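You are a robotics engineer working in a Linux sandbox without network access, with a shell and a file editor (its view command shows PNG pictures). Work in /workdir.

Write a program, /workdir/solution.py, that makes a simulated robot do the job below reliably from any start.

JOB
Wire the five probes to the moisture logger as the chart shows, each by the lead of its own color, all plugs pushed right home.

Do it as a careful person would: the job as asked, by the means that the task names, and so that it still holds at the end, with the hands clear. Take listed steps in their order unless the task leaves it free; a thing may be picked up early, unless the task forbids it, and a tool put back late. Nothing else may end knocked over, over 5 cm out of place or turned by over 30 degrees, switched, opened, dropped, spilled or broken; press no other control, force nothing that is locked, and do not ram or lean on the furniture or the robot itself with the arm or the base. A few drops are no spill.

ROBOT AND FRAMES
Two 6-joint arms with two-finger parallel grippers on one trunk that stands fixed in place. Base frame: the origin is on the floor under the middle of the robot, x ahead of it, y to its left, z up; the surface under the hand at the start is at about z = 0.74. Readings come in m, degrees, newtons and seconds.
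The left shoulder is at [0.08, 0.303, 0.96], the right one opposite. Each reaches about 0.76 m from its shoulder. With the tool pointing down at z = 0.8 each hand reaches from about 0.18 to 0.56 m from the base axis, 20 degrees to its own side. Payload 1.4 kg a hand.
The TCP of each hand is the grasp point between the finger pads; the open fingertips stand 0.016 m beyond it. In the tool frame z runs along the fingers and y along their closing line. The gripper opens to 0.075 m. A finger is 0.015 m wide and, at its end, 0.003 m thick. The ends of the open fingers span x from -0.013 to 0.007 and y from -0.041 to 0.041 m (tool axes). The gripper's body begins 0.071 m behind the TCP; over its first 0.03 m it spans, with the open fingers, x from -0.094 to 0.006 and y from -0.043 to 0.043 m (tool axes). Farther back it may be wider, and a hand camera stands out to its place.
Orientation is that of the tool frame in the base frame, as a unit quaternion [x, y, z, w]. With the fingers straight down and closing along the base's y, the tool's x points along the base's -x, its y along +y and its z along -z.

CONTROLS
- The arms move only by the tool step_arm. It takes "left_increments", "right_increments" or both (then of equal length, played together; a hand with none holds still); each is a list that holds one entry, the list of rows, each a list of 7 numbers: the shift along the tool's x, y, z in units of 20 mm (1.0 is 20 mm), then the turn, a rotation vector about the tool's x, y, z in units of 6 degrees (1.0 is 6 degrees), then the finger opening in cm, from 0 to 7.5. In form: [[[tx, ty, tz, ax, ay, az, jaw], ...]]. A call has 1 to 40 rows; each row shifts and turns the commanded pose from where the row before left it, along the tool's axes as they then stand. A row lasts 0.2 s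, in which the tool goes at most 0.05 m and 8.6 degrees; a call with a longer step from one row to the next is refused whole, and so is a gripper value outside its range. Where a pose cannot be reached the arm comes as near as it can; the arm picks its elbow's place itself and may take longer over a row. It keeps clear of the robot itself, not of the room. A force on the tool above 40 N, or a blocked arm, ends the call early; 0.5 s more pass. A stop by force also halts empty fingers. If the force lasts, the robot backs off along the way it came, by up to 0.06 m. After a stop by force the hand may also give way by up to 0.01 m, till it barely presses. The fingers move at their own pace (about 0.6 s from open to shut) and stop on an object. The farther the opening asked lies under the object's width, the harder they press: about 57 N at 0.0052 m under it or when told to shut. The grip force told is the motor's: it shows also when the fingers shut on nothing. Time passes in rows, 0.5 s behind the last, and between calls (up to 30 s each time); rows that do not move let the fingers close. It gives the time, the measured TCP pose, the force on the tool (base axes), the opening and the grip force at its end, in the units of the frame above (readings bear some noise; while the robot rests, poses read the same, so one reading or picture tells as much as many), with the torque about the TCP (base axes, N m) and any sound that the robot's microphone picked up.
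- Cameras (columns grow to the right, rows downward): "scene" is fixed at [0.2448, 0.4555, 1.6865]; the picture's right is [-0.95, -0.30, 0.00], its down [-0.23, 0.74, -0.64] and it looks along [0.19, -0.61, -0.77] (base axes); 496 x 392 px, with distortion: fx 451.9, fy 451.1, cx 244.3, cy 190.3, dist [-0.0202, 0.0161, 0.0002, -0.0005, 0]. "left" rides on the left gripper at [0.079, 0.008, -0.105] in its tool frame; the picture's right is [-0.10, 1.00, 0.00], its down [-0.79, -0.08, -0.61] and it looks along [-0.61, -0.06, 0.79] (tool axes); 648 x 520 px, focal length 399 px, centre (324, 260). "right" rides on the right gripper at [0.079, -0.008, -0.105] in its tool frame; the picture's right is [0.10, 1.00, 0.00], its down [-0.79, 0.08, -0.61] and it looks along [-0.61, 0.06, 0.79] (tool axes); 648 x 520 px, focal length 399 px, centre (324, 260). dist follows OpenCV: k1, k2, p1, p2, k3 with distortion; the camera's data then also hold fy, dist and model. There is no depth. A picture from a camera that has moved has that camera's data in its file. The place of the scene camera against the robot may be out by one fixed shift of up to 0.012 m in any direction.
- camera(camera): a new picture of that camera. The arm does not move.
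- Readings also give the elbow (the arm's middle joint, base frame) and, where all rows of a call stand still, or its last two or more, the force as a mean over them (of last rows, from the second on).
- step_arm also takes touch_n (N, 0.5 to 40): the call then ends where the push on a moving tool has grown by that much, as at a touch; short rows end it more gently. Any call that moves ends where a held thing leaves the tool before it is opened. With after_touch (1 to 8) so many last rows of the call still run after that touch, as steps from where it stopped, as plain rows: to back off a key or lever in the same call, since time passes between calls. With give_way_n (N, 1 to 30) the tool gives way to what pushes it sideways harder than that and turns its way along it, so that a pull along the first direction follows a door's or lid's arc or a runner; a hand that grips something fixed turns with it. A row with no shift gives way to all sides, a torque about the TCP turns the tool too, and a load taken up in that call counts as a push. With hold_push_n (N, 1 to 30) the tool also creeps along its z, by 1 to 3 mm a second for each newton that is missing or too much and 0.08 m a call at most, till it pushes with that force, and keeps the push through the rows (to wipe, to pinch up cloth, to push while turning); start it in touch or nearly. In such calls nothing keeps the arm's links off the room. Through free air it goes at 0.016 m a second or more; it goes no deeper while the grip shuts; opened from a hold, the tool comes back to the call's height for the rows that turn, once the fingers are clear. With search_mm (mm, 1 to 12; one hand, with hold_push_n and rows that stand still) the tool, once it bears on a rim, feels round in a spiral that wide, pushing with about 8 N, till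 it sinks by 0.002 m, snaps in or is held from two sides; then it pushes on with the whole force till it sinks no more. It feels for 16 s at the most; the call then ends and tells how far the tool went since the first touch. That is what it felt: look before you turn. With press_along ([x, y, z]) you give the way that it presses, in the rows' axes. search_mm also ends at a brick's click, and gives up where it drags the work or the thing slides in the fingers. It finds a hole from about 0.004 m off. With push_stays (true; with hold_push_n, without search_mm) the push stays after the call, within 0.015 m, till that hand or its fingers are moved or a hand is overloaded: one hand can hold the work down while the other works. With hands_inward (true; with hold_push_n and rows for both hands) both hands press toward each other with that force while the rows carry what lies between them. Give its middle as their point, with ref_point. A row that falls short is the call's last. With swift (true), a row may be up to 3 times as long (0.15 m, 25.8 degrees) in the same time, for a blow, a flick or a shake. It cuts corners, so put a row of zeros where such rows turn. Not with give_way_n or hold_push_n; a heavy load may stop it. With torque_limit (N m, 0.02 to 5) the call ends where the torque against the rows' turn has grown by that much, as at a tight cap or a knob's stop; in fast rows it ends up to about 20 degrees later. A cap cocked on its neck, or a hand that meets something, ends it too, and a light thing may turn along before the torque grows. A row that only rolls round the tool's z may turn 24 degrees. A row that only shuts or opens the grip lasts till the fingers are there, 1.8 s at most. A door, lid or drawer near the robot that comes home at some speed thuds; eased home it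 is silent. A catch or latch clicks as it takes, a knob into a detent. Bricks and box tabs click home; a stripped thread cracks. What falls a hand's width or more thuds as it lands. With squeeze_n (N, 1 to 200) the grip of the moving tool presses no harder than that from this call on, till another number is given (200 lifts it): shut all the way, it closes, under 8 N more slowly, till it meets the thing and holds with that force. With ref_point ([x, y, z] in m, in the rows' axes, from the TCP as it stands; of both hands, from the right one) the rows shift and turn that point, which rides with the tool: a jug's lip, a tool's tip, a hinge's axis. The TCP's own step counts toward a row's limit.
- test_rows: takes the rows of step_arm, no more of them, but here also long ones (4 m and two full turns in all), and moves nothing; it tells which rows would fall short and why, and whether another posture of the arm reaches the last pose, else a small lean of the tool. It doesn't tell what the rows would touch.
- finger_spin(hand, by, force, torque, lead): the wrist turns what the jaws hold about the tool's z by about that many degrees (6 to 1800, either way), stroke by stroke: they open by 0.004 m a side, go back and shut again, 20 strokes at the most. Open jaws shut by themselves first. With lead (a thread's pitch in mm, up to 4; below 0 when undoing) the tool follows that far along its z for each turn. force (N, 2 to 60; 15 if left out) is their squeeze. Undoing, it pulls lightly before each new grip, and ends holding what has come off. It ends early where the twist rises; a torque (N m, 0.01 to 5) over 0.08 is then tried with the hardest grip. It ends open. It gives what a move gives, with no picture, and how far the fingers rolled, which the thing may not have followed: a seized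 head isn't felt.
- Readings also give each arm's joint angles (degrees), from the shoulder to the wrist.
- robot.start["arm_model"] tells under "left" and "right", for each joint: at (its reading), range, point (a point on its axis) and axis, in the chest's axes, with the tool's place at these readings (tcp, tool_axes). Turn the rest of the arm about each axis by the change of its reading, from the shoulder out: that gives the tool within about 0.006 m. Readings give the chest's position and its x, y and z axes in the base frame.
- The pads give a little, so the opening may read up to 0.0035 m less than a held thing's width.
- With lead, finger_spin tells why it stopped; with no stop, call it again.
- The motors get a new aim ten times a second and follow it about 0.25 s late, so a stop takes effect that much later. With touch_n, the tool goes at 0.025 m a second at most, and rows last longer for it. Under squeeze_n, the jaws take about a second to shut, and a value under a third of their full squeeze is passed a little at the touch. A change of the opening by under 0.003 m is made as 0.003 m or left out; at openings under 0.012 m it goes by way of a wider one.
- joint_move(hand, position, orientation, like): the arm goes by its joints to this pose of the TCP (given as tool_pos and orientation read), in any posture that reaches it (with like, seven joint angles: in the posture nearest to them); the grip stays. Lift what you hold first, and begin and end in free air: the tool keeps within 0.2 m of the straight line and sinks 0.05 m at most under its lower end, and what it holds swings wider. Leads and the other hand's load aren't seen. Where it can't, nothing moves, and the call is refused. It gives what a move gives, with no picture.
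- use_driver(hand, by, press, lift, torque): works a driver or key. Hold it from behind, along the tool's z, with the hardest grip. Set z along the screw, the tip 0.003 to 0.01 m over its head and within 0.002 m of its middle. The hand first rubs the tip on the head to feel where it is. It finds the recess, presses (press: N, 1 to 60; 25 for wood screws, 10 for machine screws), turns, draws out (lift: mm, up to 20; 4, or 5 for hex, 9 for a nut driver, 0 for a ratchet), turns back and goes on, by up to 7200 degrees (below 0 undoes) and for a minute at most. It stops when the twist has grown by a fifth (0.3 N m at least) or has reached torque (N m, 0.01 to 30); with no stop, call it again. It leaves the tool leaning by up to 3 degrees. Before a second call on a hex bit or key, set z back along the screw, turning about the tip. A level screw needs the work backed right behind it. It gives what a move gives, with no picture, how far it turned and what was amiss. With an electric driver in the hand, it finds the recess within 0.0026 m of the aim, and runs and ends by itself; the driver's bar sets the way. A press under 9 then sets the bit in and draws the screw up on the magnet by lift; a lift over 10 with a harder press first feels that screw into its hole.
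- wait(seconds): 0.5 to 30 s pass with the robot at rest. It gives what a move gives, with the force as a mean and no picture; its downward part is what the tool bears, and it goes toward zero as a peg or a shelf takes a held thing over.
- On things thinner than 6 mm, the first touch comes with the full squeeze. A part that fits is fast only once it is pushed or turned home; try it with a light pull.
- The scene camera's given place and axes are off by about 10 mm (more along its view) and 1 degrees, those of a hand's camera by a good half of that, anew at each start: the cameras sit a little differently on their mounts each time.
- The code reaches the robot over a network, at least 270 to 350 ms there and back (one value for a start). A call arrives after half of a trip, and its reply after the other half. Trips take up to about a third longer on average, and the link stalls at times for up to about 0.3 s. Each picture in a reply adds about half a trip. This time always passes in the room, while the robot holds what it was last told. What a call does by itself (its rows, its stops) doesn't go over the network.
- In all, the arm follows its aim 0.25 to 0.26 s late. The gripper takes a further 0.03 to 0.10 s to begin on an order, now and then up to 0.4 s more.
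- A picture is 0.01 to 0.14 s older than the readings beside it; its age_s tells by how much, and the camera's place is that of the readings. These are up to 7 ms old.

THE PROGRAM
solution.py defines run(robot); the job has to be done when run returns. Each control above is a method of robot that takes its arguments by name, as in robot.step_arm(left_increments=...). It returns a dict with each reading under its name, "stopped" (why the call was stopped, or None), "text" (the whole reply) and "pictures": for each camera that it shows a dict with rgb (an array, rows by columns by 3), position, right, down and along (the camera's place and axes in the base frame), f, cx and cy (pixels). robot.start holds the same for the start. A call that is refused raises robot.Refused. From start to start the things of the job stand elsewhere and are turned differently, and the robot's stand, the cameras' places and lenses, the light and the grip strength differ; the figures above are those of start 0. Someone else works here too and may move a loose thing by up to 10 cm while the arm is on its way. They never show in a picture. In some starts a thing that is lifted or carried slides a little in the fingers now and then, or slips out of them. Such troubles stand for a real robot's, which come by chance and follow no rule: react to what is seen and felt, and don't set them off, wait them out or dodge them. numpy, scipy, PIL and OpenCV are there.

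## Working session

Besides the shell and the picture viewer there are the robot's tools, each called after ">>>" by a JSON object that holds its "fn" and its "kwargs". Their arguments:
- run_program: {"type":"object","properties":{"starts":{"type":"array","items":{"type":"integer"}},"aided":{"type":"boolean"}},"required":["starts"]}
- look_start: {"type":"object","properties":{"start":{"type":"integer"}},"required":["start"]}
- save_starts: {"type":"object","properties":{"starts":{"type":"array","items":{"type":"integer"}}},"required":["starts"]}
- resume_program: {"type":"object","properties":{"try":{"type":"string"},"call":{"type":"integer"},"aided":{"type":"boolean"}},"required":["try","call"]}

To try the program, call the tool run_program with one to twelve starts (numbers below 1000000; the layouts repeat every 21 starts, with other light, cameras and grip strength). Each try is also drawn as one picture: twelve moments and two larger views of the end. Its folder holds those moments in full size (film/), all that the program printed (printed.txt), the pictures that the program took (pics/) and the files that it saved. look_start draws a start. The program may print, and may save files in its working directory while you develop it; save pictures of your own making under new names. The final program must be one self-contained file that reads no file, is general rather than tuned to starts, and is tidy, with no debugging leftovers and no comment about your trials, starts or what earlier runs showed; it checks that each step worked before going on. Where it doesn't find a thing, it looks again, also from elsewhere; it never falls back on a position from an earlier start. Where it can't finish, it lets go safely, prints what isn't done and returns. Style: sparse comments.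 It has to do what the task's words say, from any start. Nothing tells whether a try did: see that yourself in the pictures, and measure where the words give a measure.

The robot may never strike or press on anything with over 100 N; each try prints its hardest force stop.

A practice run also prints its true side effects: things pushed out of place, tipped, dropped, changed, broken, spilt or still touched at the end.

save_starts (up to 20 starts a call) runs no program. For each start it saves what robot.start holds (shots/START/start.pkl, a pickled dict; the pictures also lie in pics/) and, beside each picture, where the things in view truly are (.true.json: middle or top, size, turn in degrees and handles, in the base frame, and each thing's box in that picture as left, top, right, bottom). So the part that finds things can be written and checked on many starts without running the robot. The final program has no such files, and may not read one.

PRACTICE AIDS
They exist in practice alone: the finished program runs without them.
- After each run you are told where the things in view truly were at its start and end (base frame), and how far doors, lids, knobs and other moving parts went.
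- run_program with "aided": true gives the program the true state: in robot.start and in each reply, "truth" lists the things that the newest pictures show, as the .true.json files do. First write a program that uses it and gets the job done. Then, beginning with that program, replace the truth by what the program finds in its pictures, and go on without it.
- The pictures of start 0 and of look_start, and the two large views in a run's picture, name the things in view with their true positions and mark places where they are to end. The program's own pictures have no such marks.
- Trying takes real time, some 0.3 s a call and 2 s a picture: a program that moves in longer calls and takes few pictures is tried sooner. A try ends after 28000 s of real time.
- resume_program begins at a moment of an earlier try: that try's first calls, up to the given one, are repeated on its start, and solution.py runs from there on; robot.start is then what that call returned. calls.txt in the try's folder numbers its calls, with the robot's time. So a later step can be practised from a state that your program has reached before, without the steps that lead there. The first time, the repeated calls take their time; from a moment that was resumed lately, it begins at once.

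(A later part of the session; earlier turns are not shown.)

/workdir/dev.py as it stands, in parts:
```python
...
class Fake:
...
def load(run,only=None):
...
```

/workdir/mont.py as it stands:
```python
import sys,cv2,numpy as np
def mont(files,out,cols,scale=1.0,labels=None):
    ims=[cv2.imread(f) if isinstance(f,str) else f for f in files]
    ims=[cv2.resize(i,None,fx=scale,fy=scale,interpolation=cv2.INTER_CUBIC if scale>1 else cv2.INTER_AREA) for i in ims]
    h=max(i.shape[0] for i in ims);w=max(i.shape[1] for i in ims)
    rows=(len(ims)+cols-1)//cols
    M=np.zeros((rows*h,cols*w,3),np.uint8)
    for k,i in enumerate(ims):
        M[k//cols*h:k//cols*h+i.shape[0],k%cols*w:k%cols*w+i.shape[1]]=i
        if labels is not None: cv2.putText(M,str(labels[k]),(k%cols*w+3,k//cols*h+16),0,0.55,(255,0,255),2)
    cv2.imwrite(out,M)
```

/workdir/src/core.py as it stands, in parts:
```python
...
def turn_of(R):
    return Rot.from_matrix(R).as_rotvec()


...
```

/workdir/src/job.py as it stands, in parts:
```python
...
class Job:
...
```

>>> {"fn": "run_program", "kwargs": {"starts": [0,3,15,16], "aided": true}}

```text
start 0: the program crashed; ended at 244 s after 111 calls; force stops 0; side effects: ml yellow lead a is still touched; ml yellow lead is still touched; picture: runs/018_start0/film.png
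truly, at the start (base frame, m): blue probe lead middle [0.395, -0.561, 0.743]; blue probe plug middle [0.35, -0.442, 0.746], turned 19.0 degrees; blue probe plug middle [0.397, -0.433, 0.746], turned 34.0 degrees; green probe lead middle [0.666, -0.275, 0.743]; green probe plug middle [0.614, -0.166, 0.746], turned -161.0 degrees; green probe plug middle [0.657, -0.144, 0.746], turned -159.0 degrees; yellow probe lead middle [0.361, -0.073, 0.743]; yellow probe plug middle [0.328, 0.04, 0.746], turned 141.0 degrees; yellow probe plug middle [0.376, 0.043, 0.746], turned 10.0 degrees; white probe lead middle [0.593, 0.059, 0.743]; white probe plug middle [0.502, 0.153, 0.746], turned -171.0 degrees; white probe plug middle [0.547, 0.167, 0.746], turned -171.0 degrees; red probe lead middle [0.689, -0.582, 0.743]; red probe plug middle [0.669, -0.456, 0.746], turned 37.0 degrees; red probe plug middle [0.718, -0.458, 0.746], turned 168.0 degrees; moisture logger middle [0.379, -0.265, 0.762], turned -89.0 degrees
truly, at the end (base frame, m): blue probe lead middle [0.395, -0.561, 0.743]; blue probe plug middle [0.35, -0.442, 0.746], turned 19.0 degrees; green probe lead middle [0.666, -0.275, 0.743]; green probe plug middle [0.614, -0.166, 0.746], turned -161.0 degrees; green probe plug middle [0.657, -0.144, 0.746], turned -159.0 degrees; yellow probe lead middle [0.434, -0.154, 0.777]; yellow probe plug middle [0.384, -0.265, 0.797], turned 49.0 degrees; yellow probe plug middle [0.384, 0.039, 0.75], turned -163.0 degrees; white probe lead middle [0.593, 0.059, 0.743]; white probe plug middle [0.502, 0.153, 0.746], turned -171.0 degrees; white probe plug middle [0.547, 0.167, 0.746], turned -171.0 degrees; red probe lead middle [0.689, -0.582, 0.743]; red probe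 plug middle [0.669, -0.456, 0.746], turned 37.0 degrees; red probe plug middle [0.718, -0.458, 0.746], turned 168.0 degrees; moisture logger middle [0.379, -0.265, 0.762], turned -89.0 degrees; middle slab core middle [0.519, -0.272, 0.775], turned -89.0 degrees
Traceback (most recent call last):
  File "solution.py", line 1637, in run
    job.wire(colour)
    ~~~~~~~~^^^^^^^^
  File "solution.py", line 1623, in wire
    self.plug_in(colour, ends[0], grasp, *plan)
    ~~~~~~~~~~~~^^^^^^^^^^^^^^^^^^^^^^^^^^^^^^^
  File "solution.py", line 1603, in plug_in
    if self.stand_up(arm, colour, angle_of(plug), goal, tug) and self.insert(arm, colour, end, trail):
                                                                 ~~~~~~~~~~~^^^^^^^^^^^^^^^^^^^^^^^^^
  File "solution.py", line 1572, in insert
    return self.push_home(arm, hole, away)
           ~~~~~~~~~~~~~~^^^^^^^^^^^^^^^^^
  File "solution.py", line 1595, in push_home
    log('  pushed', true_held(arm.look(), colour))
                                          ^^^^^^
NameError: name 'colour' is not defined

start 3: the program crashed; ended at 503 s after 219 calls; force stops 0; side effects: ml yellow lead b is still touched; ml yellow lead is still touched; picture: runs/018_start3/film.png
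truly, at the start (base frame, m): blue probe lead middle [0.292, -0.562, 0.737]; blue probe plug middle [0.341, -0.443, 0.746], turned -35.0 degrees; blue probe plug middle [0.38, -0.471, 0.746], turned -35.0 degrees; green probe lead middle [0.662, -0.324, 0.743]; green probe plug middle [0.585, -0.222, 0.746], turned -171.0 degrees; green probe plug middle [0.628, -0.2, 0.746], turned -162.0 degrees; yellow probe lead middle [0.415, 0.11, 0.743]; yellow probe plug middle [0.435, 0.215, 0.746], turned 148.0 degrees; yellow probe plug middle [0.483, 0.219, 0.746], turned 9.0 degrees; white probe lead middle [0.697, -0.001, 0.743]; white probe plug middle [0.625, 0.1, 0.746], turned -156.0 degrees; white probe plug middle [0.666, 0.126, 0.746], turned -154.0 degrees; red probe lead middle [0.618, -0.549, 0.743]; red probe plug middle [0.645, -0.425, 0.746], turned 14.0 degrees; red probe plug middle [0.689, -0.444, 0.746], turned 146.0 degrees; moisture logger middle [0.378, -0.22, 0.762], turned -89.0 degrees
truly, at the end (base frame, m): blue probe lead middle [0.292, -0.562, 0.737]; blue probe plug middle [0.341, -0.443, 0.746], turned -35.0 degrees; blue probe plug middle [0.38, -0.471, 0.746], turned -35.0 degrees; green probe lead middle [0.662, -0.324, 0.743]; green probe plug middle [0.585, -0.222, 0.746], turned -171.0 degrees; green probe plug middle [0.628, -0.2, 0.746], turned -162.0 degrees; yellow probe lead middle [0.446, -0.143, 0.777]; yellow probe plug middle [0.35, -0.046, 0.747], turned -115.0 degrees; yellow probe plug middle [0.384, -0.22, 0.797], turned 21.0 degrees; white probe lead middle [0.697, -0.001, 0.743]; white probe plug middle [0.625, 0.1, 0.746], turned -156.0 degrees; white probe plug middle [0.666, 0.126, 0.746], turned -154.0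 degrees; red probe lead middle [0.618, -0.549, 0.743]; red probe plug middle [0.645, -0.425, 0.746], turned 14.0 degrees; red probe plug middle [0.689, -0.444, 0.746], turned 146.0 degrees; moisture logger middle [0.378, -0.22, 0.762], turned -89.0 degrees
Traceback (most recent call last):
  File "solution.py", line 1637, in run
    job.wire(colour)
    ~~~~~~~~^^^^^^^^
  File "solution.py", line 1623, in wire
    self.plug_in(colour, ends[0], grasp, *plan)
    ~~~~~~~~~~~~^^^^^^^^^^^^^^^^^^^^^^^^^^^^^^^
  File "solution.py", line 1603, in plug_in
    if self.stand_up(arm, colour, angle_of(plug), goal, tug) and self.insert(arm, colour, end, trail):
                                                                 ~~~~~~~~~~~^^^^^^^^^^^^^^^^^^^^^^^^^
  File "solution.py", line 1572, in insert
    return self.push_home(arm, hole, away)
           ~~~~~~~~~~~~~~^^^^^^^^^^^^^^^^^
  File "solution.py", line 1595, in push_home
    log('  pushed', true_held(arm.look(), colour))
                                          ^^^^^^
NameError: name 'colour' is not defined

start 15: the program crashed; ended at 662 s after 244 calls; force stops 1, the hardest at 40 N; side effects: ml yellow lead a is still touched; picture: runs/018_start15/film.png
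truly, at the start (base frame, m): blue probe lead middle [0.289, -0.043, 0.736]; blue probe plug middle [0.328, 0.078, 0.746], turned -30.0 degrees; blue probe plug middle [0.369, 0.054, 0.746], turned -31.0 degrees; green probe lead middle [0.636, 0.259, 0.743]; green probe plug middle [0.598, 0.381, 0.746], turned 169.0 degrees; green probe plug middle [0.646, 0.386, 0.746], turned 178.0 degrees; yellow probe lead middle [0.322, 0.586, 0.743]; yellow probe plug middle [0.328, 0.713, 0.746], turned -2.0 degrees; yellow probe plug middle [0.374, 0.702, 0.746], turned -3.0 degrees; white probe lead middle [0.651, 0.529, 0.743]; white probe plug middle [0.588, 0.641, 0.746], turned 178.0 degrees; white probe plug middle [0.634, 0.656, 0.746], turned -172.0 degrees; red probe lead middle [0.637, -0.037, 0.743]; red probe plug middle [0.601, 0.085, 0.746], turned 44.0 degrees; red probe plug middle [0.649, 0.09, 0.746], turned 175.0 degrees; air probe stand middle [0.52, -0.005, 0.775], turned -97.0 degrees
truly, at the end (base frame, m): blue probe lead middle [0.288, -0.042, 0.734]; blue probe plug middle [0.327, 0.079, 0.747], turned -30.0 degrees; blue probe plug middle [0.367, 0.056, 0.747], turned -31.0 degrees; green probe lead middle [0.636, 0.259, 0.743]; green probe plug middle [0.598, 0.381, 0.746], turned 169.0 degrees; green probe plug middle [0.646, 0.386, 0.746], turned 178.0 degrees; yellow probe lead middle [0.437, 0.195, 0.784]; yellow probe plug middle [0.39, 0.296, 0.797], turned 138.0 degrees; yellow probe plug middle [0.371, 0.028, 0.747], turned -32.0 degrees; white probe lead middle [0.651, 0.529, 0.743]; white probe plug middle [0.588, 0.641, 0.746], turned 178.0 degrees; white probe plug middle [0.634, 0.656, 0.746], turned -172.0 degrees; red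 probe lead middle [0.637, -0.037, 0.743]; red probe plug middle [0.601, 0.085, 0.747], turned 173.0 degrees; red probe plug middle [0.649, 0.09, 0.746], turned 175.0 degrees; moisture logger middle [0.385, 0.296, 0.762], turned -87.0 degrees
Traceback (most recent call last):
  File "solution.py", line 1637, in run
    job.wire(colour)
    ~~~~~~~~^^^^^^^^
  File "solution.py", line 1623, in wire
    self.plug_in(colour, ends[0], grasp, *plan)
    ~~~~~~~~~~~~^^^^^^^^^^^^^^^^^^^^^^^^^^^^^^^
  File "solution.py", line 1603, in plug_in
    if self.stand_up(arm, colour, angle_of(plug), goal, tug) and self.insert(arm, colour, end, trail):
                                                                 ~~~~~~~~~~~^^^^^^^^^^^^^^^^^^^^^^^^^
  File "solution.py", line 1572, in insert
    return self.push_home(arm, hole, away)
           ~~~~~~~~~~~~~~^^^^^^^^^^^^^^^^^
  File "solution.py", line 1595, in push_home
    log('  pushed', true_held(arm.look(), colour))
                                          ^^^^^^
NameError: name 'colour' is not defined

start 16: the program crashed; ended at 444 s after 234 calls; force stops 0; side effects: ml yellow lead b is still touched; ml yellow lead is still touched; picture: runs/018_start16/film.png
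truly, at the start (base frame, m): blue probe lead middle [0.397, -0.576, 0.743]; blue probe plug middle [0.357, -0.466, 0.746], turned 32.0 degrees; blue probe plug middle [0.4, -0.444, 0.746], turned 36.0 degrees; green probe lead middle [0.61, -0.34, 0.743]; green probe plug middle [0.587, -0.214, 0.746], turned 152.0 degrees; green probe plug middle [0.635, -0.215, 0.746], turned 169.0 degrees; yellow probe lead middle [0.383, -0.029, 0.743]; yellow probe plug middle [0.32, 0.058, 0.746], turned 17.0 degrees; yellow probe plug middle [0.367, 0.051, 0.747], turned -143.0 degrees; white probe lead middle [0.579, 0.152, 0.743]; white probe plug middle [0.488, 0.246, 0.746], turned -179.0 degrees; white probe plug middle [0.535, 0.255, 0.746], turned 178.0 degrees; red probe lead middle [0.613, -0.514, 0.743]; red probe plug middle [0.614, -0.387, 0.747], turned -120.0 degrees; red probe plug middle [0.661, -0.396, 0.746], turned 154.0 degrees; moisture logger middle [0.379, -0.223, 0.762], turned -94.0 degrees
truly, at the end (base frame, m): blue probe lead middle [0.397, -0.575, 0.743]; blue probe plug middle [0.357, -0.466, 0.747], turned 27.0 degrees; blue probe plug middle [0.4, -0.444, 0.746], turned 36.0 degrees; green probe lead middle [0.61, -0.34, 0.743]; green probe plug middle [0.587, -0.214, 0.746], turned 152.0 degrees; green probe plug middle [0.635, -0.215, 0.746], turned 169.0 degrees; yellow probe lead middle [0.443, -0.221, 0.784]; yellow probe plug middle [0.435, -0.348, 0.747], turned 135.0 degrees; yellow probe plug middle [0.384, -0.223, 0.798], turned 47.0 degrees; white probe lead middle [0.579, 0.152, 0.743]; white probe plug middle [0.488, 0.246, 0.746], turned -179.0 degrees; red probe lead middle [0.613, -0.514, 0.743]; red probe plug middle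 [0.614, -0.387, 0.747], turned -120.0 degrees; red probe plug middle [0.661, -0.396, 0.746], turned 154.0 degrees; moisture logger middle [0.379, -0.223, 0.762], turned -94.0 degrees; middle slab core middle [0.509, -0.243, 0.775], turned -94.0 degrees
Traceback (most recent call last):
  File "solution.py", line 1637, in run
    job.wire(colour)
    ~~~~~~~~^^^^^^^^
  File "solution.py", line 1623, in wire
    self.plug_in(colour, ends[0], grasp, *plan)
    ~~~~~~~~~~~~^^^^^^^^^^^^^^^^^^^^^^^^^^^^^^^
  File "solution.py", line 1603, in plug_in
    if self.stand_up(arm, colour, angle_of(plug), goal, tug) and self.insert(arm, colour, end, trail):
                                                                 ~~~~~~~~~~~^^^^^^^^^^^^^^^^^^^^^^^^^
  File "solution.py", line 1572, in insert
    return self.push_home(arm, hole, away)
           ~~~~~~~~~~~~~~^^^^^^^^^^^^^^^^^
  File "solution.py", line 1595, in push_home
    log('  pushed', true_held(arm.look(), colour))
                                          ^^^^^^
NameError: name 'colour' is not defined
```

```bash
cd /workdir && sed -i "s/    log('  pushed', true_held(arm.look(), colour))/    log('  pushed', arm.snapped)/" src/job.py && for s in 0 3; do echo == $s; grep -v '^#' runs/018_start$s/log.txt | grep -v '  lid' | cut -c1-200 | head -70; done
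```

```text
== 0
calibrated 94 0.42 0.01 [  375.5  -268.4 -1556.2] {'blue': array([ 502.4, -155.8]), 'green': array([502.4,  14.5]), 'yellow': array([ 489.5, -425. ]), 'white': array([ 479.2, -572.2]), 'red': array([ 
left [ 1.2 -0.1  0.1 -0.2  0.1 -1.2] [  4.6  -0.3 -11.8] [-0.3 -0.6 -0.1]
right [ 0.4  0.5  0.1  1.8  1.  -5.2] [  2.6   2.6 -10. ] [-0.7  0.2 -0.4]
calibrated 144 0.47 0.02 [  372.9  -268.5 -1560.2] {'blue': array([ 499.3, -157.1]), 'green': array([500.1,  12.1]), 'yellow': array([ 485.9, -425. ]), 'white': array([ 475.1, -573.6]), 'red': array([
left [ 1.3 -0.   0.1 -0.1 -0.  -1.5] [  4.2   0.2 -11.3] [-0.1 -0.6 -0.1]
right [ 0.3  0.6 -0.1  2.6  0.8 -5.4] [ 3.3  4.3 -8.9] [-0.2 -0.3 -0.1]
CHECKPOINT 48
located yellow [317.1  37.6 746.5][-8.  99.7] [362.9  40.3 746.5][-8.9 99.6] 2 views TRUE [328.  40. 746.]90 [376.  43. 746.]90
  option left [317.1  37.6 746.5] seat 10.3 40 grasp 0.2 tug 0
  option right [317.1  37.6 746.5] seat 1.3 22 grasp 2.3 tug 0
  option left [362.9  40.3 746.5] seat 10.4 40 grasp 0.2 tug 0.1
  option right [362.9  40.3 746.5] seat 1.5 22 grasp 3.0 tug 0.1
plan yellow port 4.2
grasp right 0.0065 [317.1  37.6 746.5] cost 2.3 [-25.   0.  15.] 0.03691665566436979
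  seen 55 (array([-0.6, -1.8,  0. ]), array([-5. , 99.9]))
  seen 57 (array([-2.2,  1.4,  0. ]), array([ -2.3, 100. ]))
  off [-0.9  1.2  0. ]
  holds True 0.0127
  held 65 yellow alpha 76.4 [1.8 0. ] filled 2.0 score 0 TRUE 75
wall [ 367.6 -148.5  768.3] [   1.1 -100. ]
  stage 0.6
  held 69 yellow alpha 54.0 [2.7 0.6] filled 2.0 score 9.3 TRUE -20/54
  stage 0.8
  held 71 yellow alpha 49.0 [2.7 0.8] filled 2.0 score 9.4 TRUE -13/45
  stage 1.0
  held 73 yellow alpha 38.2 [2.3 0.6] filled 2.0 score 9.4 TRUE -4/36
  stage 1.2
  held 75 yellow alpha 29.0 [1.5 0.5] filled 2.0 score 9.5 TRUE 1/29
  stage 1.29
  held 77 yellow alpha 25.3 [1.1 0.5] filled 2.0 score 9.4 TRUE 5/24
  held 81 yellow alpha 24.0 [0.9 0.5] filled 1.94 score 10.2 TRUE 4/24
  hole 83 [ 0.3 -0.1  0. ] seat 1.4 true [0.385, -0.261, 0.826] tilt 1 yaw 48.0
  offset 89 [ 6.  -2.9] score 0.87 shift [-0.3  0.1] tip [3.3 0.3 3.5] true [0.39, -0.26, 0.811] tilt 2 yaw 48.0
  offset 96 [ 1.6 -2.3] score 0.85 shift [-0.3 -0.3] tip [ 0.4 -3.5  3.6] true [0.388, -0.264, 0.811] tilt 3 yaw 48.0
  offset 98 [ 1.4 -2.2] score 0.78 shift [-3.2 -3.7] tip [-1.7 -5.5  1.9] true [0.388, -0.264, 0.811] tilt 3 yaw 48.0
  offset 100 [ 1.6 -2.3] score 0.85 shift [-0.1 -0.3] tip [ 0.4 -3.9  3.9] true [0.388, -0.264, 0.811] tilt 3 yaw 48.0
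  offset 106 [-5.6 -0.2] score 0.83 shift [-0.1  0.1] tip [-2.7 -4.3 -0.4] true [0.385, -0.264, 0.807] tilt 4 yaw 48.0
  offset 108 [-11.   0.] score 0.76 shift [-2.9 -2.5] tip [-5.7 -6.4 -5.9] true [0.385, -0.265, 0.802] tilt 3 yaw 48.0
  push 16 0 0 True
== 3
calibrated 94 0.38 0.01 [  388.2  -218.  -1536.6] {'blue': array([503.6, -54.9]), 'green': array([505.3, 102.6]), 'yellow': array([ 510.9, -368.3]), 'white': array([ 492. , -535.2]), 'red': array([ 49
left [-0.5  0.7 -0.2  0.6  0.9  3.5] [  2.1   3.9 -11.4] [0.7 0.1 0. ]
right [ 1.5  0.6 -0.2 -1.9  1.7 -2.2] [-1.2 -3.7 -6. ] [-0.4 -0.3 -0.3]
calibrated 138 0.44 0.02 [  386.7  -218.5 -1537.9] {'blue': array([502.8, -55. ]), 'green': array([504.3, 101.5]), 'yellow': array([ 509.7, -369.1]), 'white': array([ 490.9, -534.7]), 'red': array([ 4
left [-0.6  0.6 -0.1  0.5  0.6  3.1] [  1.8   3.8 -12.3] [ 0.7  0.4 -0. ]
right [ 1.6  0.4  0.1 -1.8  1.9 -1.9] [-0.6 -3.4 -6.5] [-0.4 -0.4 -0.4]
CHECKPOINT 45
located yellow [431.3 217.2 746.5][-8.8 99.6] [478.1 221.5 746.5][-4.4 99.9] 1 views TRUE [435. 215. 746.]90 [483. 219. 746.]90
  option left [431.3 217.2 746.5] seat 7.1 34 grasp 1.3 tug 39.3
  option left [478.1 221.5 746.5] seat 7.2 34 grasp 1.8 tug 15.4
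plan yellow port 22.7
  by cord left 9.7 47.5 0.06 -1.0
  by cord right 20.0 43.3 0.06 -1.0
  carry options [43.6, 43.6, 57.3, 46.4, 63.2]
grasp left 0.0065 [431.3 217.2 746.5] cost 0.0 [180.   0.   0.] 0.031
  seen 55 (array([-1.9,  0.9,  0. ]), array([-8.1, 99.7]))
  seen 57 (array([1.5, 0.8, 0. ]), array([ -2.6, 100. ]))
  off [-0.2  3.7  4.6]
  holds True 0.0122
put down 13.6 [361.  -16.2 757. ]
CHECKPOINT 70
located yellow [366.2 -19.4 746.5][ 41.8 -90.8] [474.  211.3 746.5][33.8 94.1] 2 views TRUE [363. -24. 746.]90
  option right [366.2 -19.4 746.5] seat 1.0 22 grasp 0.2 tug 35.5
  option left [474.  211.3 746.5] seat 7.5 34 grasp 3.9 tug 2.1
plan yellow port 11.3
grasp left 0.0065 [474.  211.3 746.5] cost 3.9 [-25.   0. -15.] 0.03691665566436979
  seen 76 (array([-1. ,  2.7,  0. ]), array([31.8, 94.8]))
  seen 78 (array([-0. , -1.7,  0. ]), array([32. , 94.8]))
  off [-0.1  0.2  5.1]
  holds True 0.0122
  held 86 yellow alpha 103.6 [3.1 0. ] filled 1.83 score 0 TRUE 105
wall [551.  110.2 773. ] [-98.3 -18.2]
  stage 0.6
  held 90 yellow alpha 62.0 [2.7 0.5] filled 1.78 score 4.2 TRUE 102
  stage 0.8
  held 92 yellow alpha 24.5 [ 2.7 -0.4] filled 2.0 score 5.3 TRUE 102
  held 96 yellow alpha 62.0 [2.7 0.1] filled 2.0 score 5.7 TRUE 102
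FAILED yellow port
put down 14.2 [366.9  13.2 757.6]
CHECKPOINT 102
located yellow [372.    3.3 746.5][ 26.4 -96.5] [389.9  -1.5 746.5][25.3 96.7] 1 views TRUE [391.  -6. 746.]90 [374.   1. 746.]90
  option left [372.    3.3 746.5] seat 7.3 34 grasp 11.1 tug 0
  option right [372.    3.3 746.5] seat 1.2 22 grasp 6.8 tug 0
  option left [389.9  -1.5 746.5] seat 7.4 34 grasp 6.2 tug 9.5
  option right [389.9  -1.5 746.5] seat 1.2 22 grasp 9.4 tug 9.5
plan yellow port 7.8
grasp right 0.0065 [372.    3.3 746.5] cost 6.8 [12. -0.  8.] 0.03391076367144863
  seen 107 (array([1.4, 0.4, 0. ]), array([ 27.9, -96. ]))
  seen 109 (array([-0.3,  2.1,  0. ]), array([ 35. , -93.7]))
  off [ 1.4 -5.8 -8. ]
  holds False 0.0
CHECKPOINT 116
located yellow [398.8  -0.  746.5][ -6.4 -99.8] [378.3   6.4 746.5][-37.1  92.9] 1 views TRUE [397.  -6. 746.]90 [380.   1. 746.]90
  option left [398.8  -0.  746.5] seat 7.4 34 grasp 6.5 tug 0
  option right [398.8  -0.  746.5] seat 1.2 22 grasp 7.1 tug 0
  option left [378.3   6.4 746.5] seat 7.3 34 grasp 7.1 tug 8.9
  option right [378.3   6.4 746.5] seat 1.1 22 grasp 7.8 tug 8.9
plan yellow port 8.1
grasp right 0.0065 [398.8  -0.  746.5] cost 7.1 [-0.  0. -8.] 0.031
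  seen 120 (array([-1.6, -0.8,  0. ]), array([ -5.9, -99.8]))
  seen 122 (array([-1.7,  2.1,  0. ]), array([ -5.1, -99.9]))
  off [-4.2 -6.5 -8.5]
  holds False 0.0004
CHECKPOINT 129
located yellow [379.7   5.3 746.5][ 52.1 -85.3] [402.4   0.2 746.5][ -4.6 -99.9] 1 views TRUE [401.  -4. 746.]90 [382.   2. 746.]90
  option right [379.7   5.3 746.5] seat 1.1 22 grasp 5.5 tug 9.1
  option left [402.4   0.2 746.5] seat 7.4 34 grasp 9.4 tug 7.6
  option right [402.4   0.2 746.5] seat 1.2 22 grasp 7.2 tug 7.6
plan yellow port 15.6
  by cord left 4.7 16.3 0.15 -1.0
```

```bash
cd /workdir && for s in 15 16; do echo == $s; grep -v '^#' runs/018_start$s/log.txt | grep -v '  lid' | cut -c1-200 | tail -n +7 | head -90; done
```

```text
== 15
CHECKPOINT 48
located yellow [302.7 717.3 746.5][19.2 98.1] [348.8 707.3 746.5][19.9 98. ] 3 views TRUE [328. 713. 746.]90 [374. 702. 746.]90
plan yellow port inf
  by cord left 0.1 10.6 0.23 -1.0
  carry options [41.6, 42.0, 10.7]
grasp left 0.002 [307.7 518.8 742. ] cost 0.1 [180.   0.   0.] 0.022
  seen 59 (array([0.9, 1.3, 0. ]), array([34.2, 94. ]))
  seen 61 (array([-1.1, -0.5,  0. ]), array([34.2, 94. ]))
  off [0.8 1.4 3.2]
  holds True 0.0029
  hanging [ 381.3   64.1 1172.2] TRUE [413.  64. 903.]4 [ 454.   58. 1002.]8
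  laid 73 aim [ 381.1   65.4 1156.4] [448.2 -11.  746.5] TRUE [427.  85. 750.]69 [464. -10. 751.]69
  laid 76 aim [ 406.1   65.4 1156.4] TRUE [455.  84. 747.]90 [564. -67. 750.]69
  laid 79 aim [ 431.1   65.4 1156.4] TRUE [487.  55. 757.]52 [546.   4. 810.]13
CHECKPOINT 81
  SOCKET MOVED 84 white [515.3  -6.9 810. ]
located yellow [569.5 -17.8 746.5][65.1 75.9] [569.7   0.1 746.5][-78.  -62.6] 9 views TRUE [470.  67. 747.]88 [584. -17. 748.]83
plan yellow port inf
  SOCKET MOVED 106 white [505.5  -0.3 810. ]
  carry options [53.9, 52.4, 54.8]
grasp right 0.0065 [569.5 -17.8 746.5] cost 11.9 [-160.  -24.  -24.] 0.035374313277004105
  seen 110 (array([ 2.7, 16.1,  0. ]), array([83.3, 55.3]))
  seen 112 (array([7.5, 1.2, 0. ]), array([78. , 62.6]))
  off [-4.7  4.8 -0. ]
  holds False 0.0
CHECKPOINT 120
located yellow [452.5  76.7 746.5][-11.3  99.4] [566.7  -3.5 746.5][71.4 70. ] 1 views TRUE [470.  67. 747.]88 [582. -15. 748.]83
  option left [452.5  76.7 746.5] seat 0.8 22 grasp 3.4 tug 54.5
plan yellow port 59.6
  carry options [42.5, 52.5, 43.7, 49.5]
grasp left 0.0065 [452.5  76.7 746.5] cost 2.2 [20. -8.  0.] 0.03574168277522555
  seen 127 (array([  1.7, -10.3,   0. ]), array([-12.2,  99.3]))
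  seen 129 (array([-1.2, -1. ,  0. ]), array([-20.2,  97.9]))
  off [-0.8  0.2  0.8]
  holds True 0.012
put down 10.4 [395.1  67.3 757. ]
CHECKPOINT 140
located yellow [397.3  73.9 746.5][-30.   95.4] [573.  -13.5 746.5][65.3 75.8] 2 views TRUE [410.  74. 747.]90 [584. -15. 748.]82
  option left [397.3  73.9 746.5] seat 0.8 22 grasp 0.8 tug 64.6
plan yellow port 69.2
  by cord left 8.6 22.3 0.09 1.0
  by cord right 7.8 22.3 0.09 -1.0
  carry options [40.6, 52.2, 31.0, 41.0, 49.1, 30.2]
grasp right 0.002 [420.6  17.8 742. ] cost 7.8 [180.   0.   0.] 0.022
  seen 149 (array([1.4, 3.9, 0. ]), array([-50. ,  86.6]))
  seen 151 (array([-0. , -0.1,  0. ]), array([-50. ,  86.6]))
  off [-1.9 -5.5 -3.6]
  holds False 0.0
CHECKPOINT 159
located yellow [395.5  74.1 746.5][-31.8  94.8] [577.  -15.5 746.5][64.7 76.3] 2 views TRUE [410.  74. 747.]90 [584. -15. 748.]82
  option left [395.5  74.1 746.5] seat 0.8 22 grasp 0.8 tug 66.5
plan yellow port 71.0
  by cord left 8.6 21.8 0.1 1.0
  by cord right 7.8 21.8 0.1 -1.0
  carry options [40.8, 52.1, 30.3, 41.3, 48.0, 29.5]
grasp right 0.002 [421.5  17.7 742. ] cost 7.8 [180.   0.   0.] 0.022
  seen 169 (array([0.3, 3.9, 0. ]), array([-50. ,  86.6]))
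  seen 171 (array([0.1, 0.2, 0. ]), array([-50. ,  86.6]))
  off [-3.  -5.2 -4.2]
  holds False 0.0
CHECKPOINT 179
  SOCKET MOVED 184 white [518.4  -7.8 810. ]
located yellow [395.7  74.7 746.5][-40.7  91.4] [583.1 -17.3 746.5][60.8 79.4] 2 views TRUE [410.  74. 747.]90 [584. -15. 748.]82
  option left [395.7  74.7 746.5] seat 0.8 22 grasp 0.3 tug 71.6
plan yellow port 75.6
  SOCKET MOVED 186 white [507.4  -4.7 810. ]
  by cord left 7.8 19.5 0.11 1.0
  by cord right 7.0 19.5 0.11 -1.0
  carry options [40.7, 51.3, 27.3, 40.7, 46.3, 26.5]
grasp right 0.002 [425.9   5.9 742. ] cost 7.0 [180.   0.   0.] 0.022
  seen 189 (array([ 3.9, -0.2,  0. ]), array([-50. ,  86.6]))
  seen 191 (array([0. , 0.2, 0. ]), array([-50. ,  86.6]))
  off [-1.5 -5.8 -4.3]
  holds False 0.0001
CHECKPOINT 199
located yellow [392.9  73.3 746.5][-39.4  91.9] [570.8 -10.3 746.5][-62.8 -77.8] 2 views TRUE [410.  74. 747.]90 [584. -15. 748.]82
  option left [392.9  73.3 746.5] seat 0.8 22 grasp 1.1 tug 33.4
plan yellow port 36.2
grasp left 0.0065 [392.9  73.3 746.5] cost 1.1 [-0.  0.  0.] 0.031
  seen 206 (array([ 2.6, -0.6,  0. ]), array([-41. ,  91.2]))
  seen 208 (array([1.1, 2.3, 0. ]), array([-42.3,  90.6]))
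  off [-0.4  0.6  1.8]
  holds True 0.0125
  held 216 yellow alpha 90.0 [3.6 0. ] filled 1.84 score 0 TRUE 90
wall [403.7 180.9 768.3] [-5.6 99.8]
  stage 0.6
  held 220 yellow alpha 60.5 [1.8 0.4] filled 2.0 score 8.6 TRUE -26/72
  stage 0.8
  held 222 yellow alpha 38.5 [3.1 0. ] filled 2.0 score 8.9 TRUE 7/29
  stage 1.0
== 16
CHECKPOINT 45
located yellow [308.4  58.1 746.5][18.3 98.3] [355.6  51.7 746.5][19.4 98.1] 1 views TRUE [320.  58. 746.]90 [367.  51. 747.]90
  option left [308.4  58.1 746.5] seat 7.5 34 grasp 0.2 tug 0
  option right [308.4  58.1 746.5] seat 1.2 22 grasp 4.0 tug 0
  option left [355.6  51.7 746.5] seat 7.6 34 grasp 0.2 tug 0
  option right [355.6  51.7 746.5] seat 1.4 22 grasp 2.6 tug 0
plan yellow port 4.2
grasp right 0.0065 [355.6  51.7 746.5] cost 2.6 [-25.   0.  15.] 0.03691665566436979
  seen 52 (array([1.5, 1. , 0. ]), array([14.7, 98.9]))
  seen 54 (array([-0.5,  1.4,  0. ]), array([18.3, 98.3]))
  off [-2.   0.3  2.2]
  holds True 0.0125
  held 63 yellow alpha 76.4 [6.3 0. ] filled 1.92 score 0 TRUE 75
wall [ 376.6 -100.3  768.3] [ -7.8 -99.7]
  stage 0.6
  held 67 yellow alpha 50.2 [ 6.9 -0.4] filled 2.0 score 7.8 TRUE -7/39
  stage 0.8
  held 69 yellow alpha 39.5 [ 6.  -0.3] filled 2.0 score 9.6 TRUE 0/30
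  stage 1.0
  held 71 yellow alpha 23.0 [ 5.4 -0.3] filled 2.0 score 9.5 TRUE 11/17
  held 75 yellow alpha 20.0 [ 5.1 -0.4] filled 2.0 score 10.0 TRUE 10/16
  hole 77 [-1.2 -2.4  0. ] seat 1.3 true [0.381, -0.224, 0.833] tilt 4 yaw 64.0
  offset 83 [-4.3  3.9] score 0.78 shift [0.  0.1] tip [-4.1  0.3 -3.5] true [0.379, -0.226, 0.811] tilt 3 yaw 64.0
  offset 90 [0.5 1.9] score 0.76 shift [-0.2 -0.1] tip [-1.2  4.5 -3.5] true [0.382, -0.222, 0.811] tilt 4 yaw 64.0
  offset 93 [0.4 1.8] score 0.73 shift [-2.9 -1.7] tip [-3.6  4.1 -4.9] true [0.382, -0.222, 0.811] tilt 4 yaw 64.0
  offset 95 [0.4 1.9] score 0.77 shift [-0.4  0.4] tip [-1.4  4.9 -3.5] true [0.382, -0.222, 0.811] tilt 4 yaw 64.0
  offset 99 [-0.   2.7] score 0.78 shift [-0.3 -0. ] tip [-2.2  4.5 -3.7] true [0.381, -0.222, 0.811] tilt 4 yaw 64.0
  offset 102 [-0.1  2.8] score 0.78 shift [-0.3  0.5] tip [-2.4  5.  -3.8] true [0.381, -0.222, 0.811] tilt 4 yaw 64.0
  offset 106 [0.  2.2] score 0.77 shift [-0.3  0.4] tip [-1.7  5.  -3.9] true [0.382, -0.222, 0.811] tilt 4 yaw 64.0
  offset 109 [-0.   2.1] score 0.73 shift [-2.6 -1.4] tip [-3.7  4.4 -5.1] true [0.382, -0.222, 0.811] tilt 4 yaw 64.0
  offset 111 [0.1 2.2] score 0.77 shift [-0.6  1.1] tip [-2.1  5.4 -3.6] true [0.382, -0.222, 0.811] tilt 4 yaw 64.0
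  offset 115 [-0.2  2.8] score 0.77 shift [-0.3  0.5] tip [-2.4  4.9 -3.8] true [0.381, -0.222, 0.811] tilt 4 yaw 64.0
  offset 119 [-0.2  2.7] score 0.78 shift [-0.3  0.8] tip [-2.3  5.3 -3.9] true [0.381, -0.222, 0.811] tilt 4 yaw 64.0
  offset 122 [-0.2  2.7] score 0.76 shift [-0.1  1.1] tip [-2.1  5.5 -3.8] true [0.381, -0.222, 0.811] tilt 4 yaw 64.0
  offset 127 [-0.1  2.5] score 0.76 shift [-0.2  0.7] tip [-1.9  5.3 -3.9] true [0.382, -0.222, 0.811] tilt 4 yaw 64.0
  offset 132 [0.9 2.9] score 0.77 shift [ 0.2 -0.4] tip [-1.6  5.4 -4. ] true [0.382, -0.221, 0.811] tilt 4 yaw 64.0
  offset 139 [-0.2  1.3] score 0.77 shift [-0.3 -0.3] tip [-0.7  4.3 -4.3] true [0.383, -0.222, 0.811] tilt 4 yaw 64.0
  offset 142 [-0.3  1.2] score 0.73 shift [-2.8 -1.3] tip [-3.   4.3 -5.3] true [0.383, -0.222, 0.811] tilt 4 yaw 64.0
  offset 144 [-0.1  1.3] score 0.77 shift [-0.3  0.6] tip [-0.8  4.6 -3.7] true [0.383, -0.222, 0.811] tilt 4 yaw 64.0
  offset 151 [-0.3  3.2] score 0.78 shift [ 0.2 -0.3] tip [-2.2  4.3 -4. ] true [0.381, -0.222, 0.811] tilt 4 yaw 64.0
  offset 158 [0.4 0.8] score 0.77 shift [ 0.  -0.4] tip [ 0.1  4.7 -4.3] true [0.383, -0.222, 0.811] tilt 4 yaw 64.0
  offset 161 [0.3 0.8] score 0.71 shift [-2.6 -2. ] tip [-2.2  4.4 -5.7] true [0.383, -0.222, 0.811] tilt 4 yaw 64.0
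  offset 163 [0.4 0.8] score 0.75 shift [-0.5  0.4] tip [-0.3  5.4 -4.3] true [0.383, -0.222, 0.811] tilt 4 yaw 64.0
  offset 170 [-0.5  1.6] score 0.75 shift [0.2 0.2] tip [-0.6  4.5 -4.2] true [0.383, -0.222, 0.811] tilt 4 yaw 64.0
  offset 173 [-0.5  1.5] score 0.73 shift [-2.3 -1.9] tip [-2.8  3.7 -5.6] true [0.383, -0.222, 0.811] tilt 4 yaw 64.0
  offset 175 [-0.4  1.5] score 0.76 shift [-0.3  0.4] tip [-1.1  4.5 -3.9] true [0.383, -0.222, 0.811] tilt 4 yaw 64.0
FAILED yellow port
put down 10.7 [ 351.5 -422.3  780.8]
CHECKPOINT 183
located yellow [ 349.2 -408.1  746.5][50.2 86.5] [ 428.3 -276.5  746.5][-53.8  84.3] 2 views TRUE [ 441. -279.  747.]90 [ 365. -413.  748.]83
  option right [ 349.2 -408.1  746.5] seat 0.9 22 grasp 0.2 tug 0
plan yellow port 0.9
grasp right 0.0065 [ 349.2 -408.1  746.5] cost 0.2 [-0.  0. 15.] 0.031
  seen 191 (array([-1.3, -0.1,  0. ]), array([57.3, 82. ]))
  seen 193 (array([ 0.8, -0.9,  0. ]), array([58. , 81.4]))
  off [-2. -5.  5.]
  holds True 0.0125
  held 202 yellow alpha 75.0 [3.1 0. ] filled 2.0 score 0 TRUE 72/78
wall [ 357.9 -339.6  768.3] [ 7.8 99.7]
  stage 0.6
  held 206 yellow alpha 48.0 [ 2.7 -0.4] filled 2.0 score 9.6 TRUE -24/56
  stage 0.8
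  held 208 yellow alpha 47.5 [ 3.  -0.3] filled 2.0 score 9.8 TRUE -18/48
  stage 1.0
  held 210 yellow alpha 39.5 [ 2.7 -0.2] filled 2.0 score 10.0 TRUE -10/40
  stage 1.2
  held 212 yellow alpha 33.0 [ 2.1 -0.4] filled 2.0 score 9.8 TRUE 1/29
  stage 1.34
  held 214 yellow alpha 19.0 [ 0.9 -0.5] filled 1.99 score 9.3 TRUE 10/18
  held 218 yellow alpha 17.5 [ 0.6 -0.4] filled 1.98 score 10.0 TRUE 9/19
  hole 220 [-2.2  2.7  0. ] seat 0.8 true [0.384, -0.226, 0.833] tilt 1 yaw 48.0
  offset 227 [-3.3  0. ] score 0.68 shift [-0.1 -1.6] tip [-0.7 -1.6 -2.9] true [0.384, -0.223, 0.808] tilt 2 yaw 48.0
  offset 229 [-8.1  0.2] score 0.6 shift [-2.9 -0.3] tip [-3.  -0.4 -8.6] true [0.385, -0.223, 0.803] tilt 2 yaw 48.0
  push 16 0 0 False
  push 19 0 0 False
  push 22 0 0 True
```

```bash
cd /workdir; grep -n -A14 'grasp right 0.0065 \[372' runs/018_start3/log.txt | cut -c1-220; grep -n -A14 'grasp right 0.002 \[420' runs/018_start15/log.txt | cut -c1-220; grep -n 'stopped\|force' runs/018_start15/log.txt | cut -c1-300 | head
```

```text
164:grasp right 0.0065 [372.    3.3 746.5] cost 6.8 [12. -0.  8.] 0.03391076367144863
165-#106 right t 294.8 p [372.4  14.9 818. ] lag [ 5.8 -0.5 -6.6] F [-8.2 -8.  -0.1] open 34.6 0.0 
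166-#107 pic right p [371.5  16.3 817.5]
167-  seen 107 (array([1.4, 0.4, 0. ]), array([ 27.9, -96. ]))
168-#108 right t 297.2 p [372.    4.8 779.4] lag [ 1.5 -2.5 -9.4] F [-4.1 -3.3  1.9] open 34.6 0.0 
169-#109 pic right p [371.4   6.5 778.6]
170-  seen 109 (array([-0.3,  2.1,  0. ]), array([ 35. , -93.7]))
171-#110 right t 299.3 p [372.7  11.6 774.5] lag [ -2.9  -3.7 -13.3] F [-0.5  0.   2.8] open 34.6 0.0 
172-#111 right t 301.4 p [378.    9.7 764.6] lag [ -5.9  -7.  -22. ] F [-1.1 -1.   5.2] open 34.6 0.0 
173-  off [ 1.4 -5.8 -8. ]
174-#112 right t 302.5 p [377.9   9.5 765.4] lag [ 0.9  1.  -0.3] F [-2.  -3.6  1.6] open 34.6 0.1 
175-#113 right t 305.5 p [376.8   8.7 767.4] lag [ 2.1  1.8 -2.4] F [-2.7 -2.3  0. ] open 0.0 15.8 
176-#114 right t 306.8 p [376.9   8.7 767.4] lag [ 2.   1.8 -2.4] F [-1.6 -2.7  0.4] open 0.0 16.1 
177-  holds False 0.0
178-#115 right t 308.1 p [377.    8.8 767.4] lag [ 1.9  1.7 -2.4] F [-3.4 -1.8  0.5] open 23.9 0.2 
208:grasp right 0.002 [420.6  17.8 742. ] cost 7.8 [180.   0.   0.] 0.022
209-#148 right t 446.5 p [416.6  25.3 819.1] lag [ -0.8  -7.3 -15.3] F [-6.4 -6.2  1.1] open 22.4 0.1 ['stops so far: 1, the hardest at 40 N']
210-#149 pic right p [414.1  23.8 818.5]
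211-  seen 149 (array([1.4, 3.9, 0. ]), array([-50. ,  86.6]))
212-#150 right t 448.8 p [423.4  26.9 784.9] lag [ -2.  -11.8 -16.1] F [-2.7 -2.4  1.6] open 22.4 0.0 ['stops so far: 1, the hardest at 40 N']
213-#151 pic right p [420.9  25.  784.2]
214-  seen 151 (array([-0. , -0.1,  0. ]), array([-50. ,  86.6]))
215-#152 right t 450.7 p [422.9  26.3 775.6] lag [ -1.1 -11.2 -16.7] F [-3.8 -1.7  1.7] open 22.4 0.0 ['stops so far: 1, the hardest at 40 N']
216-#153 right t 452.1 p [425.7  26.6 773. ] lag [ 2.  -9.3 -2.3] F [ 4.2  6.  -0.8] open 22.4 0.1 ['stops so far: 1, the hardest at 40 N']
217-#154 right t 454.3 p [425.7  25.9 759.6] lag [ -3.  -12.  -18.3] F [-1.2  0.6  2.5] open 22.4 0.0 ['stops so far: 1, the hardest at 40 N']
218-  off [-1.9 -5.5 -3.6]
219-#155 right t 455.4 p [427.9  30.4 764.9] lag [-1.3 -3.9 -4.6] F [-5.6 -6.6  0.8] open 22.4 0.0 ['stops so far: 1, the hardest at 40 N']
220-#156 right t 457.8 p [428.7  32.2 768.7] lag [-2.1 -5.7 -8.4] F [-6.7 -7.8  0.2] open 0.0 9.8 ['stops so far: 1, the hardest at 40 N']
221-#157 right t 459.1 p [428.8  32.2 768.8] lag [-2.2 -5.7 -8.5] F [-4.9 -6.   0.2] open 0.0 10.0 ['stops so far: 1, the hardest at 40 N']
222-  holds False 0.0
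115:#82 left t 247.4 p [480.9   5.8 977.2] lag [-125.1  306.1  -73.6] F [ 8.5 -5.6  0.5] open 74.8 0.0 ['stops so far: 1, the hardest at 40 N', 'stopped in row 3 (left hand): the force on the tool passed its limit at 40 N (the readings are from after the stop); the commanded pose is now the measured
```

```bash
cd /workdir && awk '/offset 95 /,/offset 119 /' runs/018_start16/log.txt | cut -c1-200; sed -n 1,5p runs/018_start16/calls.txt | cut -c1-300; ls runs/018_start16 | head -20
```

```text
  offset 95 [0.4 1.9] score 0.77 shift [-0.4  0.4] tip [-1.4  4.9 -3.5] true [0.382, -0.222, 0.811] tilt 4 yaw 64.0
#96 right t 230.3 p [ 372.5 -222.2  828. ] lag [1.3 1.4 6.5] F [ 4.3  0.  -1.6] open 11.8 57.1 
#97 right t 231.8 p [ 371.7 -222.3  827.7] lag [-1.1 -0.4  0.7] F [-1.8  0.1 -1.6] open 11.8 57.2 
#98 right t 233.2 p [ 369.6 -222.7  823. ] lag [-1.5 -0.5 -6.4] F [-6.2 -1.1  3.2] open 11.8 56.9 
#99 pic right p [ 367.8 -222.2  823.5]
  offset 99 [-0.   2.7] score 0.78 shift [-0.3 -0. ] tip [-2.2  4.5 -3.7] true [0.381, -0.222, 0.811] tilt 4 yaw 64.0
#100 right t 235.2 p [ 372.1 -222.   828.3] lag [1.1 0.8 5.9] F [ 4.8 -0.3 -1.6] open 11.8 57.1 
#101 right t 236.7 p [ 369.4 -222.3  822.8] lag [-1.4 -0.6 -6.4] F [-4.7 -1.1  2.8] open 11.8 56.8 
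#102 pic right p [ 367.7 -221.7  823.5]
  offset 102 [-0.1  2.8] score 0.78 shift [-0.3  0.5] tip [-2.4  5.  -3.8] true [0.381, -0.222, 0.811] tilt 4 yaw 64.0
#103 right t 238.7 p [ 371.2 -222.   827.3] lag [1.8 1.3 7. ] F [ 4.9  0.5 -1. ] open 11.8 56.8 
#104 right t 240.1 p [ 371.7 -222.2  826.9] lag [3.9 1.1 1.6] F [-2.5 -1.1 -0.2] open 11.8 56.5 
#105 right t 241.5 p [ 370.  -222.3  822.8] lag [-1.7 -0.8 -6.6] F [-4.9 -0.8  4.4] open 11.8 57.0 
#106 pic right p [ 368.3 -221.7  823.3]
  offset 106 [0.  2.2] score 0.77 shift [-0.3  0.4] tip [-1.7  5.  -3.9] true [0.382, -0.222, 0.811] tilt 4 yaw 64.0
#107 right t 243.3 p [ 370.6 -224.   822.6] lag [ 5.4 -5.8 -9.7] F [-1.7  0.4  7.2] open 11.8 57.1 
#108 right t 245.0 p [ 368.1 -222.6  821.5] lag [-37.6 -14.3 -29.4] F [-0.9 -0.3 16.3] open 11.8 56.5 
#109 pic right p [ 366.6 -222.2  822.1]
  offset 109 [-0.   2.1] score 0.73 shift [-2.6 -1.4] tip [-3.7  4.4 -5.1] true [0.382, -0.222, 0.811] tilt 4 yaw 64.0
#110 right t 246.9 p [ 369.8 -221.4  822.9] lag [-10.1  -3.   -7. ] F [ 1.6 -0.9  4.3] open 11.8 56.9 
#111 pic right p [ 368.  -221.3  823.6]
  offset 111 [0.1 2.2] score 0.77 shift [-0.6  1.1] tip [-2.1  5.4 -3.6] true [0.382, -0.222, 0.811] tilt 4 yaw 64.0
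#112 right t 249.0 p [ 372.7 -221.4  829.1] lag [0.7 1.  5.3] F [ 4.1  0.9 -1.2] open 11.8 56.8 
#113 right t 250.5 p [ 372.2 -221.5  828.6] lag [-1.2 -0.4  0.9] F [-0.6 -0.2 -0.3] open 11.8 57.3 
#114 right t 251.9 p [ 369.6 -221.9  823. ] lag [-1.5 -0.6 -6.4] F [-3.9 -1.2  3.8] open 11.8 57.0 
#115 pic right p [ 367.8 -221.8  823.4]
  offset 115 [-0.2  2.8] score 0.77 shift [-0.3  0.5] tip [-2.4  4.9 -3.8] true [0.381, -0.222, 0.811] tilt 4 yaw 64.0
#116 right t 253.9 p [ 372.  -221.6  828.9] lag [1.2 0.8 5.2] F [ 5.1  1.6 -0.3] open 11.8 56.7 
#117 right t 255.5 p [ 372.1 -221.8  828.5] lag [ 4.6 -1.1  1.5] F [-1.1 -0.2  0. ] open 11.8 57.3 
#118 right t 256.9 p [ 369.6 -221.4  822.7] lag [-1.7 -1.4 -6.3] F [-3.8  0.2  3.6] open 11.8 57.0 
#119 pic right p [ 367.9 -221.4  823.3]
  offset 119 [-0.2  2.7] score 0.78 shift [-0.3  0.8] tip [-2.3  5.3 -3.9] true [0.381, -0.222, 0.811] tilt 4 yaw 64.0
1 3.9 s step_arm
2 7.6 s step_arm
3 7.9 s camera
4 11.7 s step_arm
5 12.0 s camera
calls.txt
ck183.pkl
ck45.pkl
film
film.png
log.txt
pics
printed.txt
solution.py
state.pkl
```

```bash
cd /workdir && cat > t15.py <<'E'
from dev import *
for s in (0,3,15,16):
    S=pickle.load(open(f'runs/018_start{s}/state.pkl','rb')); r=Fake(); r.start=S['start']; job=Job(r)
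    for a in job.arms:
        print(s,a.side,a.mount[0]*1000,np.degrees(turn_of(a.mount[1])), 'fk-told',(a.aim[0]-a.told[0])*1000, r.start['pictures'][a.side]['position'], r.start[a.side+'_tool_pos'])
print(r.start['pictures']['left'].keys())
E
python3 t15.py; grep 'stopped' runs/018_start15/log.txt | cut -c150-900; sed -n '/laid 79/,/#84/p' runs/018_start15/log.txt | cut -c1-150; ls runs/018_start15/pics | sed -n '25,45p' | tr '\n' ' '
```

```text
0 left [  79.2    8.7 -104. ] [-28.6 -31.5  91.7] fk-told [ 0. -0. -0.] [0.2 0.4 1.1] [0.3149, 0.3458, 0.9716]
0 right [  78.9   -6.8 -104.1] [-30.8 -27.8  81. ] fk-told [ 0.  0. -0.] [ 0.2 -0.4  1.1] [0.3216, -0.4275, 0.9716]
3 left [  80.3    7.7 -104.4] [-28.3 -31.5  91.7] fk-told [-0.  0.  0.] [0.2 0.4 1.1] [0.3146, 0.3557, 0.9692]
3 right [  80.7   -7.4 -104.5] [-30.6 -27.9  81.1] fk-told [ 0.  0. -0.] [ 0.2 -0.4  1.1] [0.288, -0.3735, 0.9705]
15 left [  79.     6.7 -104.1] [-28.5 -31.2  91.7] fk-told [-0.  0. -0.] [0.1 0.5 1.1] [0.1662, 0.5432, 1.0174]
15 right [  80.    -9.3 -104.3] [-30.6 -27.6  81.2] fk-told [ 0. -0.  0.] [ 0.2 -0.   1.1] [0.2708, 0.0094, 0.9726]
16 left [  79.5    6.9 -104.2] [-28.5 -31.2  91.8] fk-told [-0.  0. -0.] [0.2 0.4 1.1] [0.3139, 0.355, 0.9684]
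16 right [  80.4   -8.6 -104.2] [-30.6 -27.7  81.2] fk-told [-0. -0.  0.] [ 0.2 -0.4  1.1] [0.3234, -0.3728, 1.0157]
dict_keys(['position', 'right', 'down', 'along', 'f', 'cx', 'cy', 'age_s', 'rgb'])
in row 3 (left hand): the force on the tool passed its limit at 40 N (the readings are from after the stop); the commanded pose is now the measured one']
  laid 79 aim [ 431.1   65.4 1156.4] TRUE [487.  55. 757.]52 [546.   4. 810.]13
#80 left t 244.0 p [ 480.7    4.1 1014.4] lag [-37.9  21.6 -17.7] F [-8.   6.4 -7.4] open 2.9 21.8 
#81 left t 245.4 p [482.4   3.  995.7] lag [-39.9  23.    1.5] F [ -9.6   7.2 -11.5] open 23.9 0.1 
CHECKPOINT 81
#82 left t 247.4 p [480.9   5.8 977.2] lag [-125.1  306.1  -73.6] F [ 8.5 -5.6  0.5] open 74.8 0.0 ['stops so far: 1, the hardest at 40 N', 'stopped i
#84 pic left p [482.6   5.1 984.9]
029_right.json 029_right.png 031_right.json 031_right.png 034_right.json 034_right.png 038_left.json 038_left.png 044_right.json 044_right.png 046_right.json 046_right.png 049_right.json 049_right.png 053_left.json 053_left.png 056_left.json 056_left.png 058_left.json 058_left.png 061_left.json 
```

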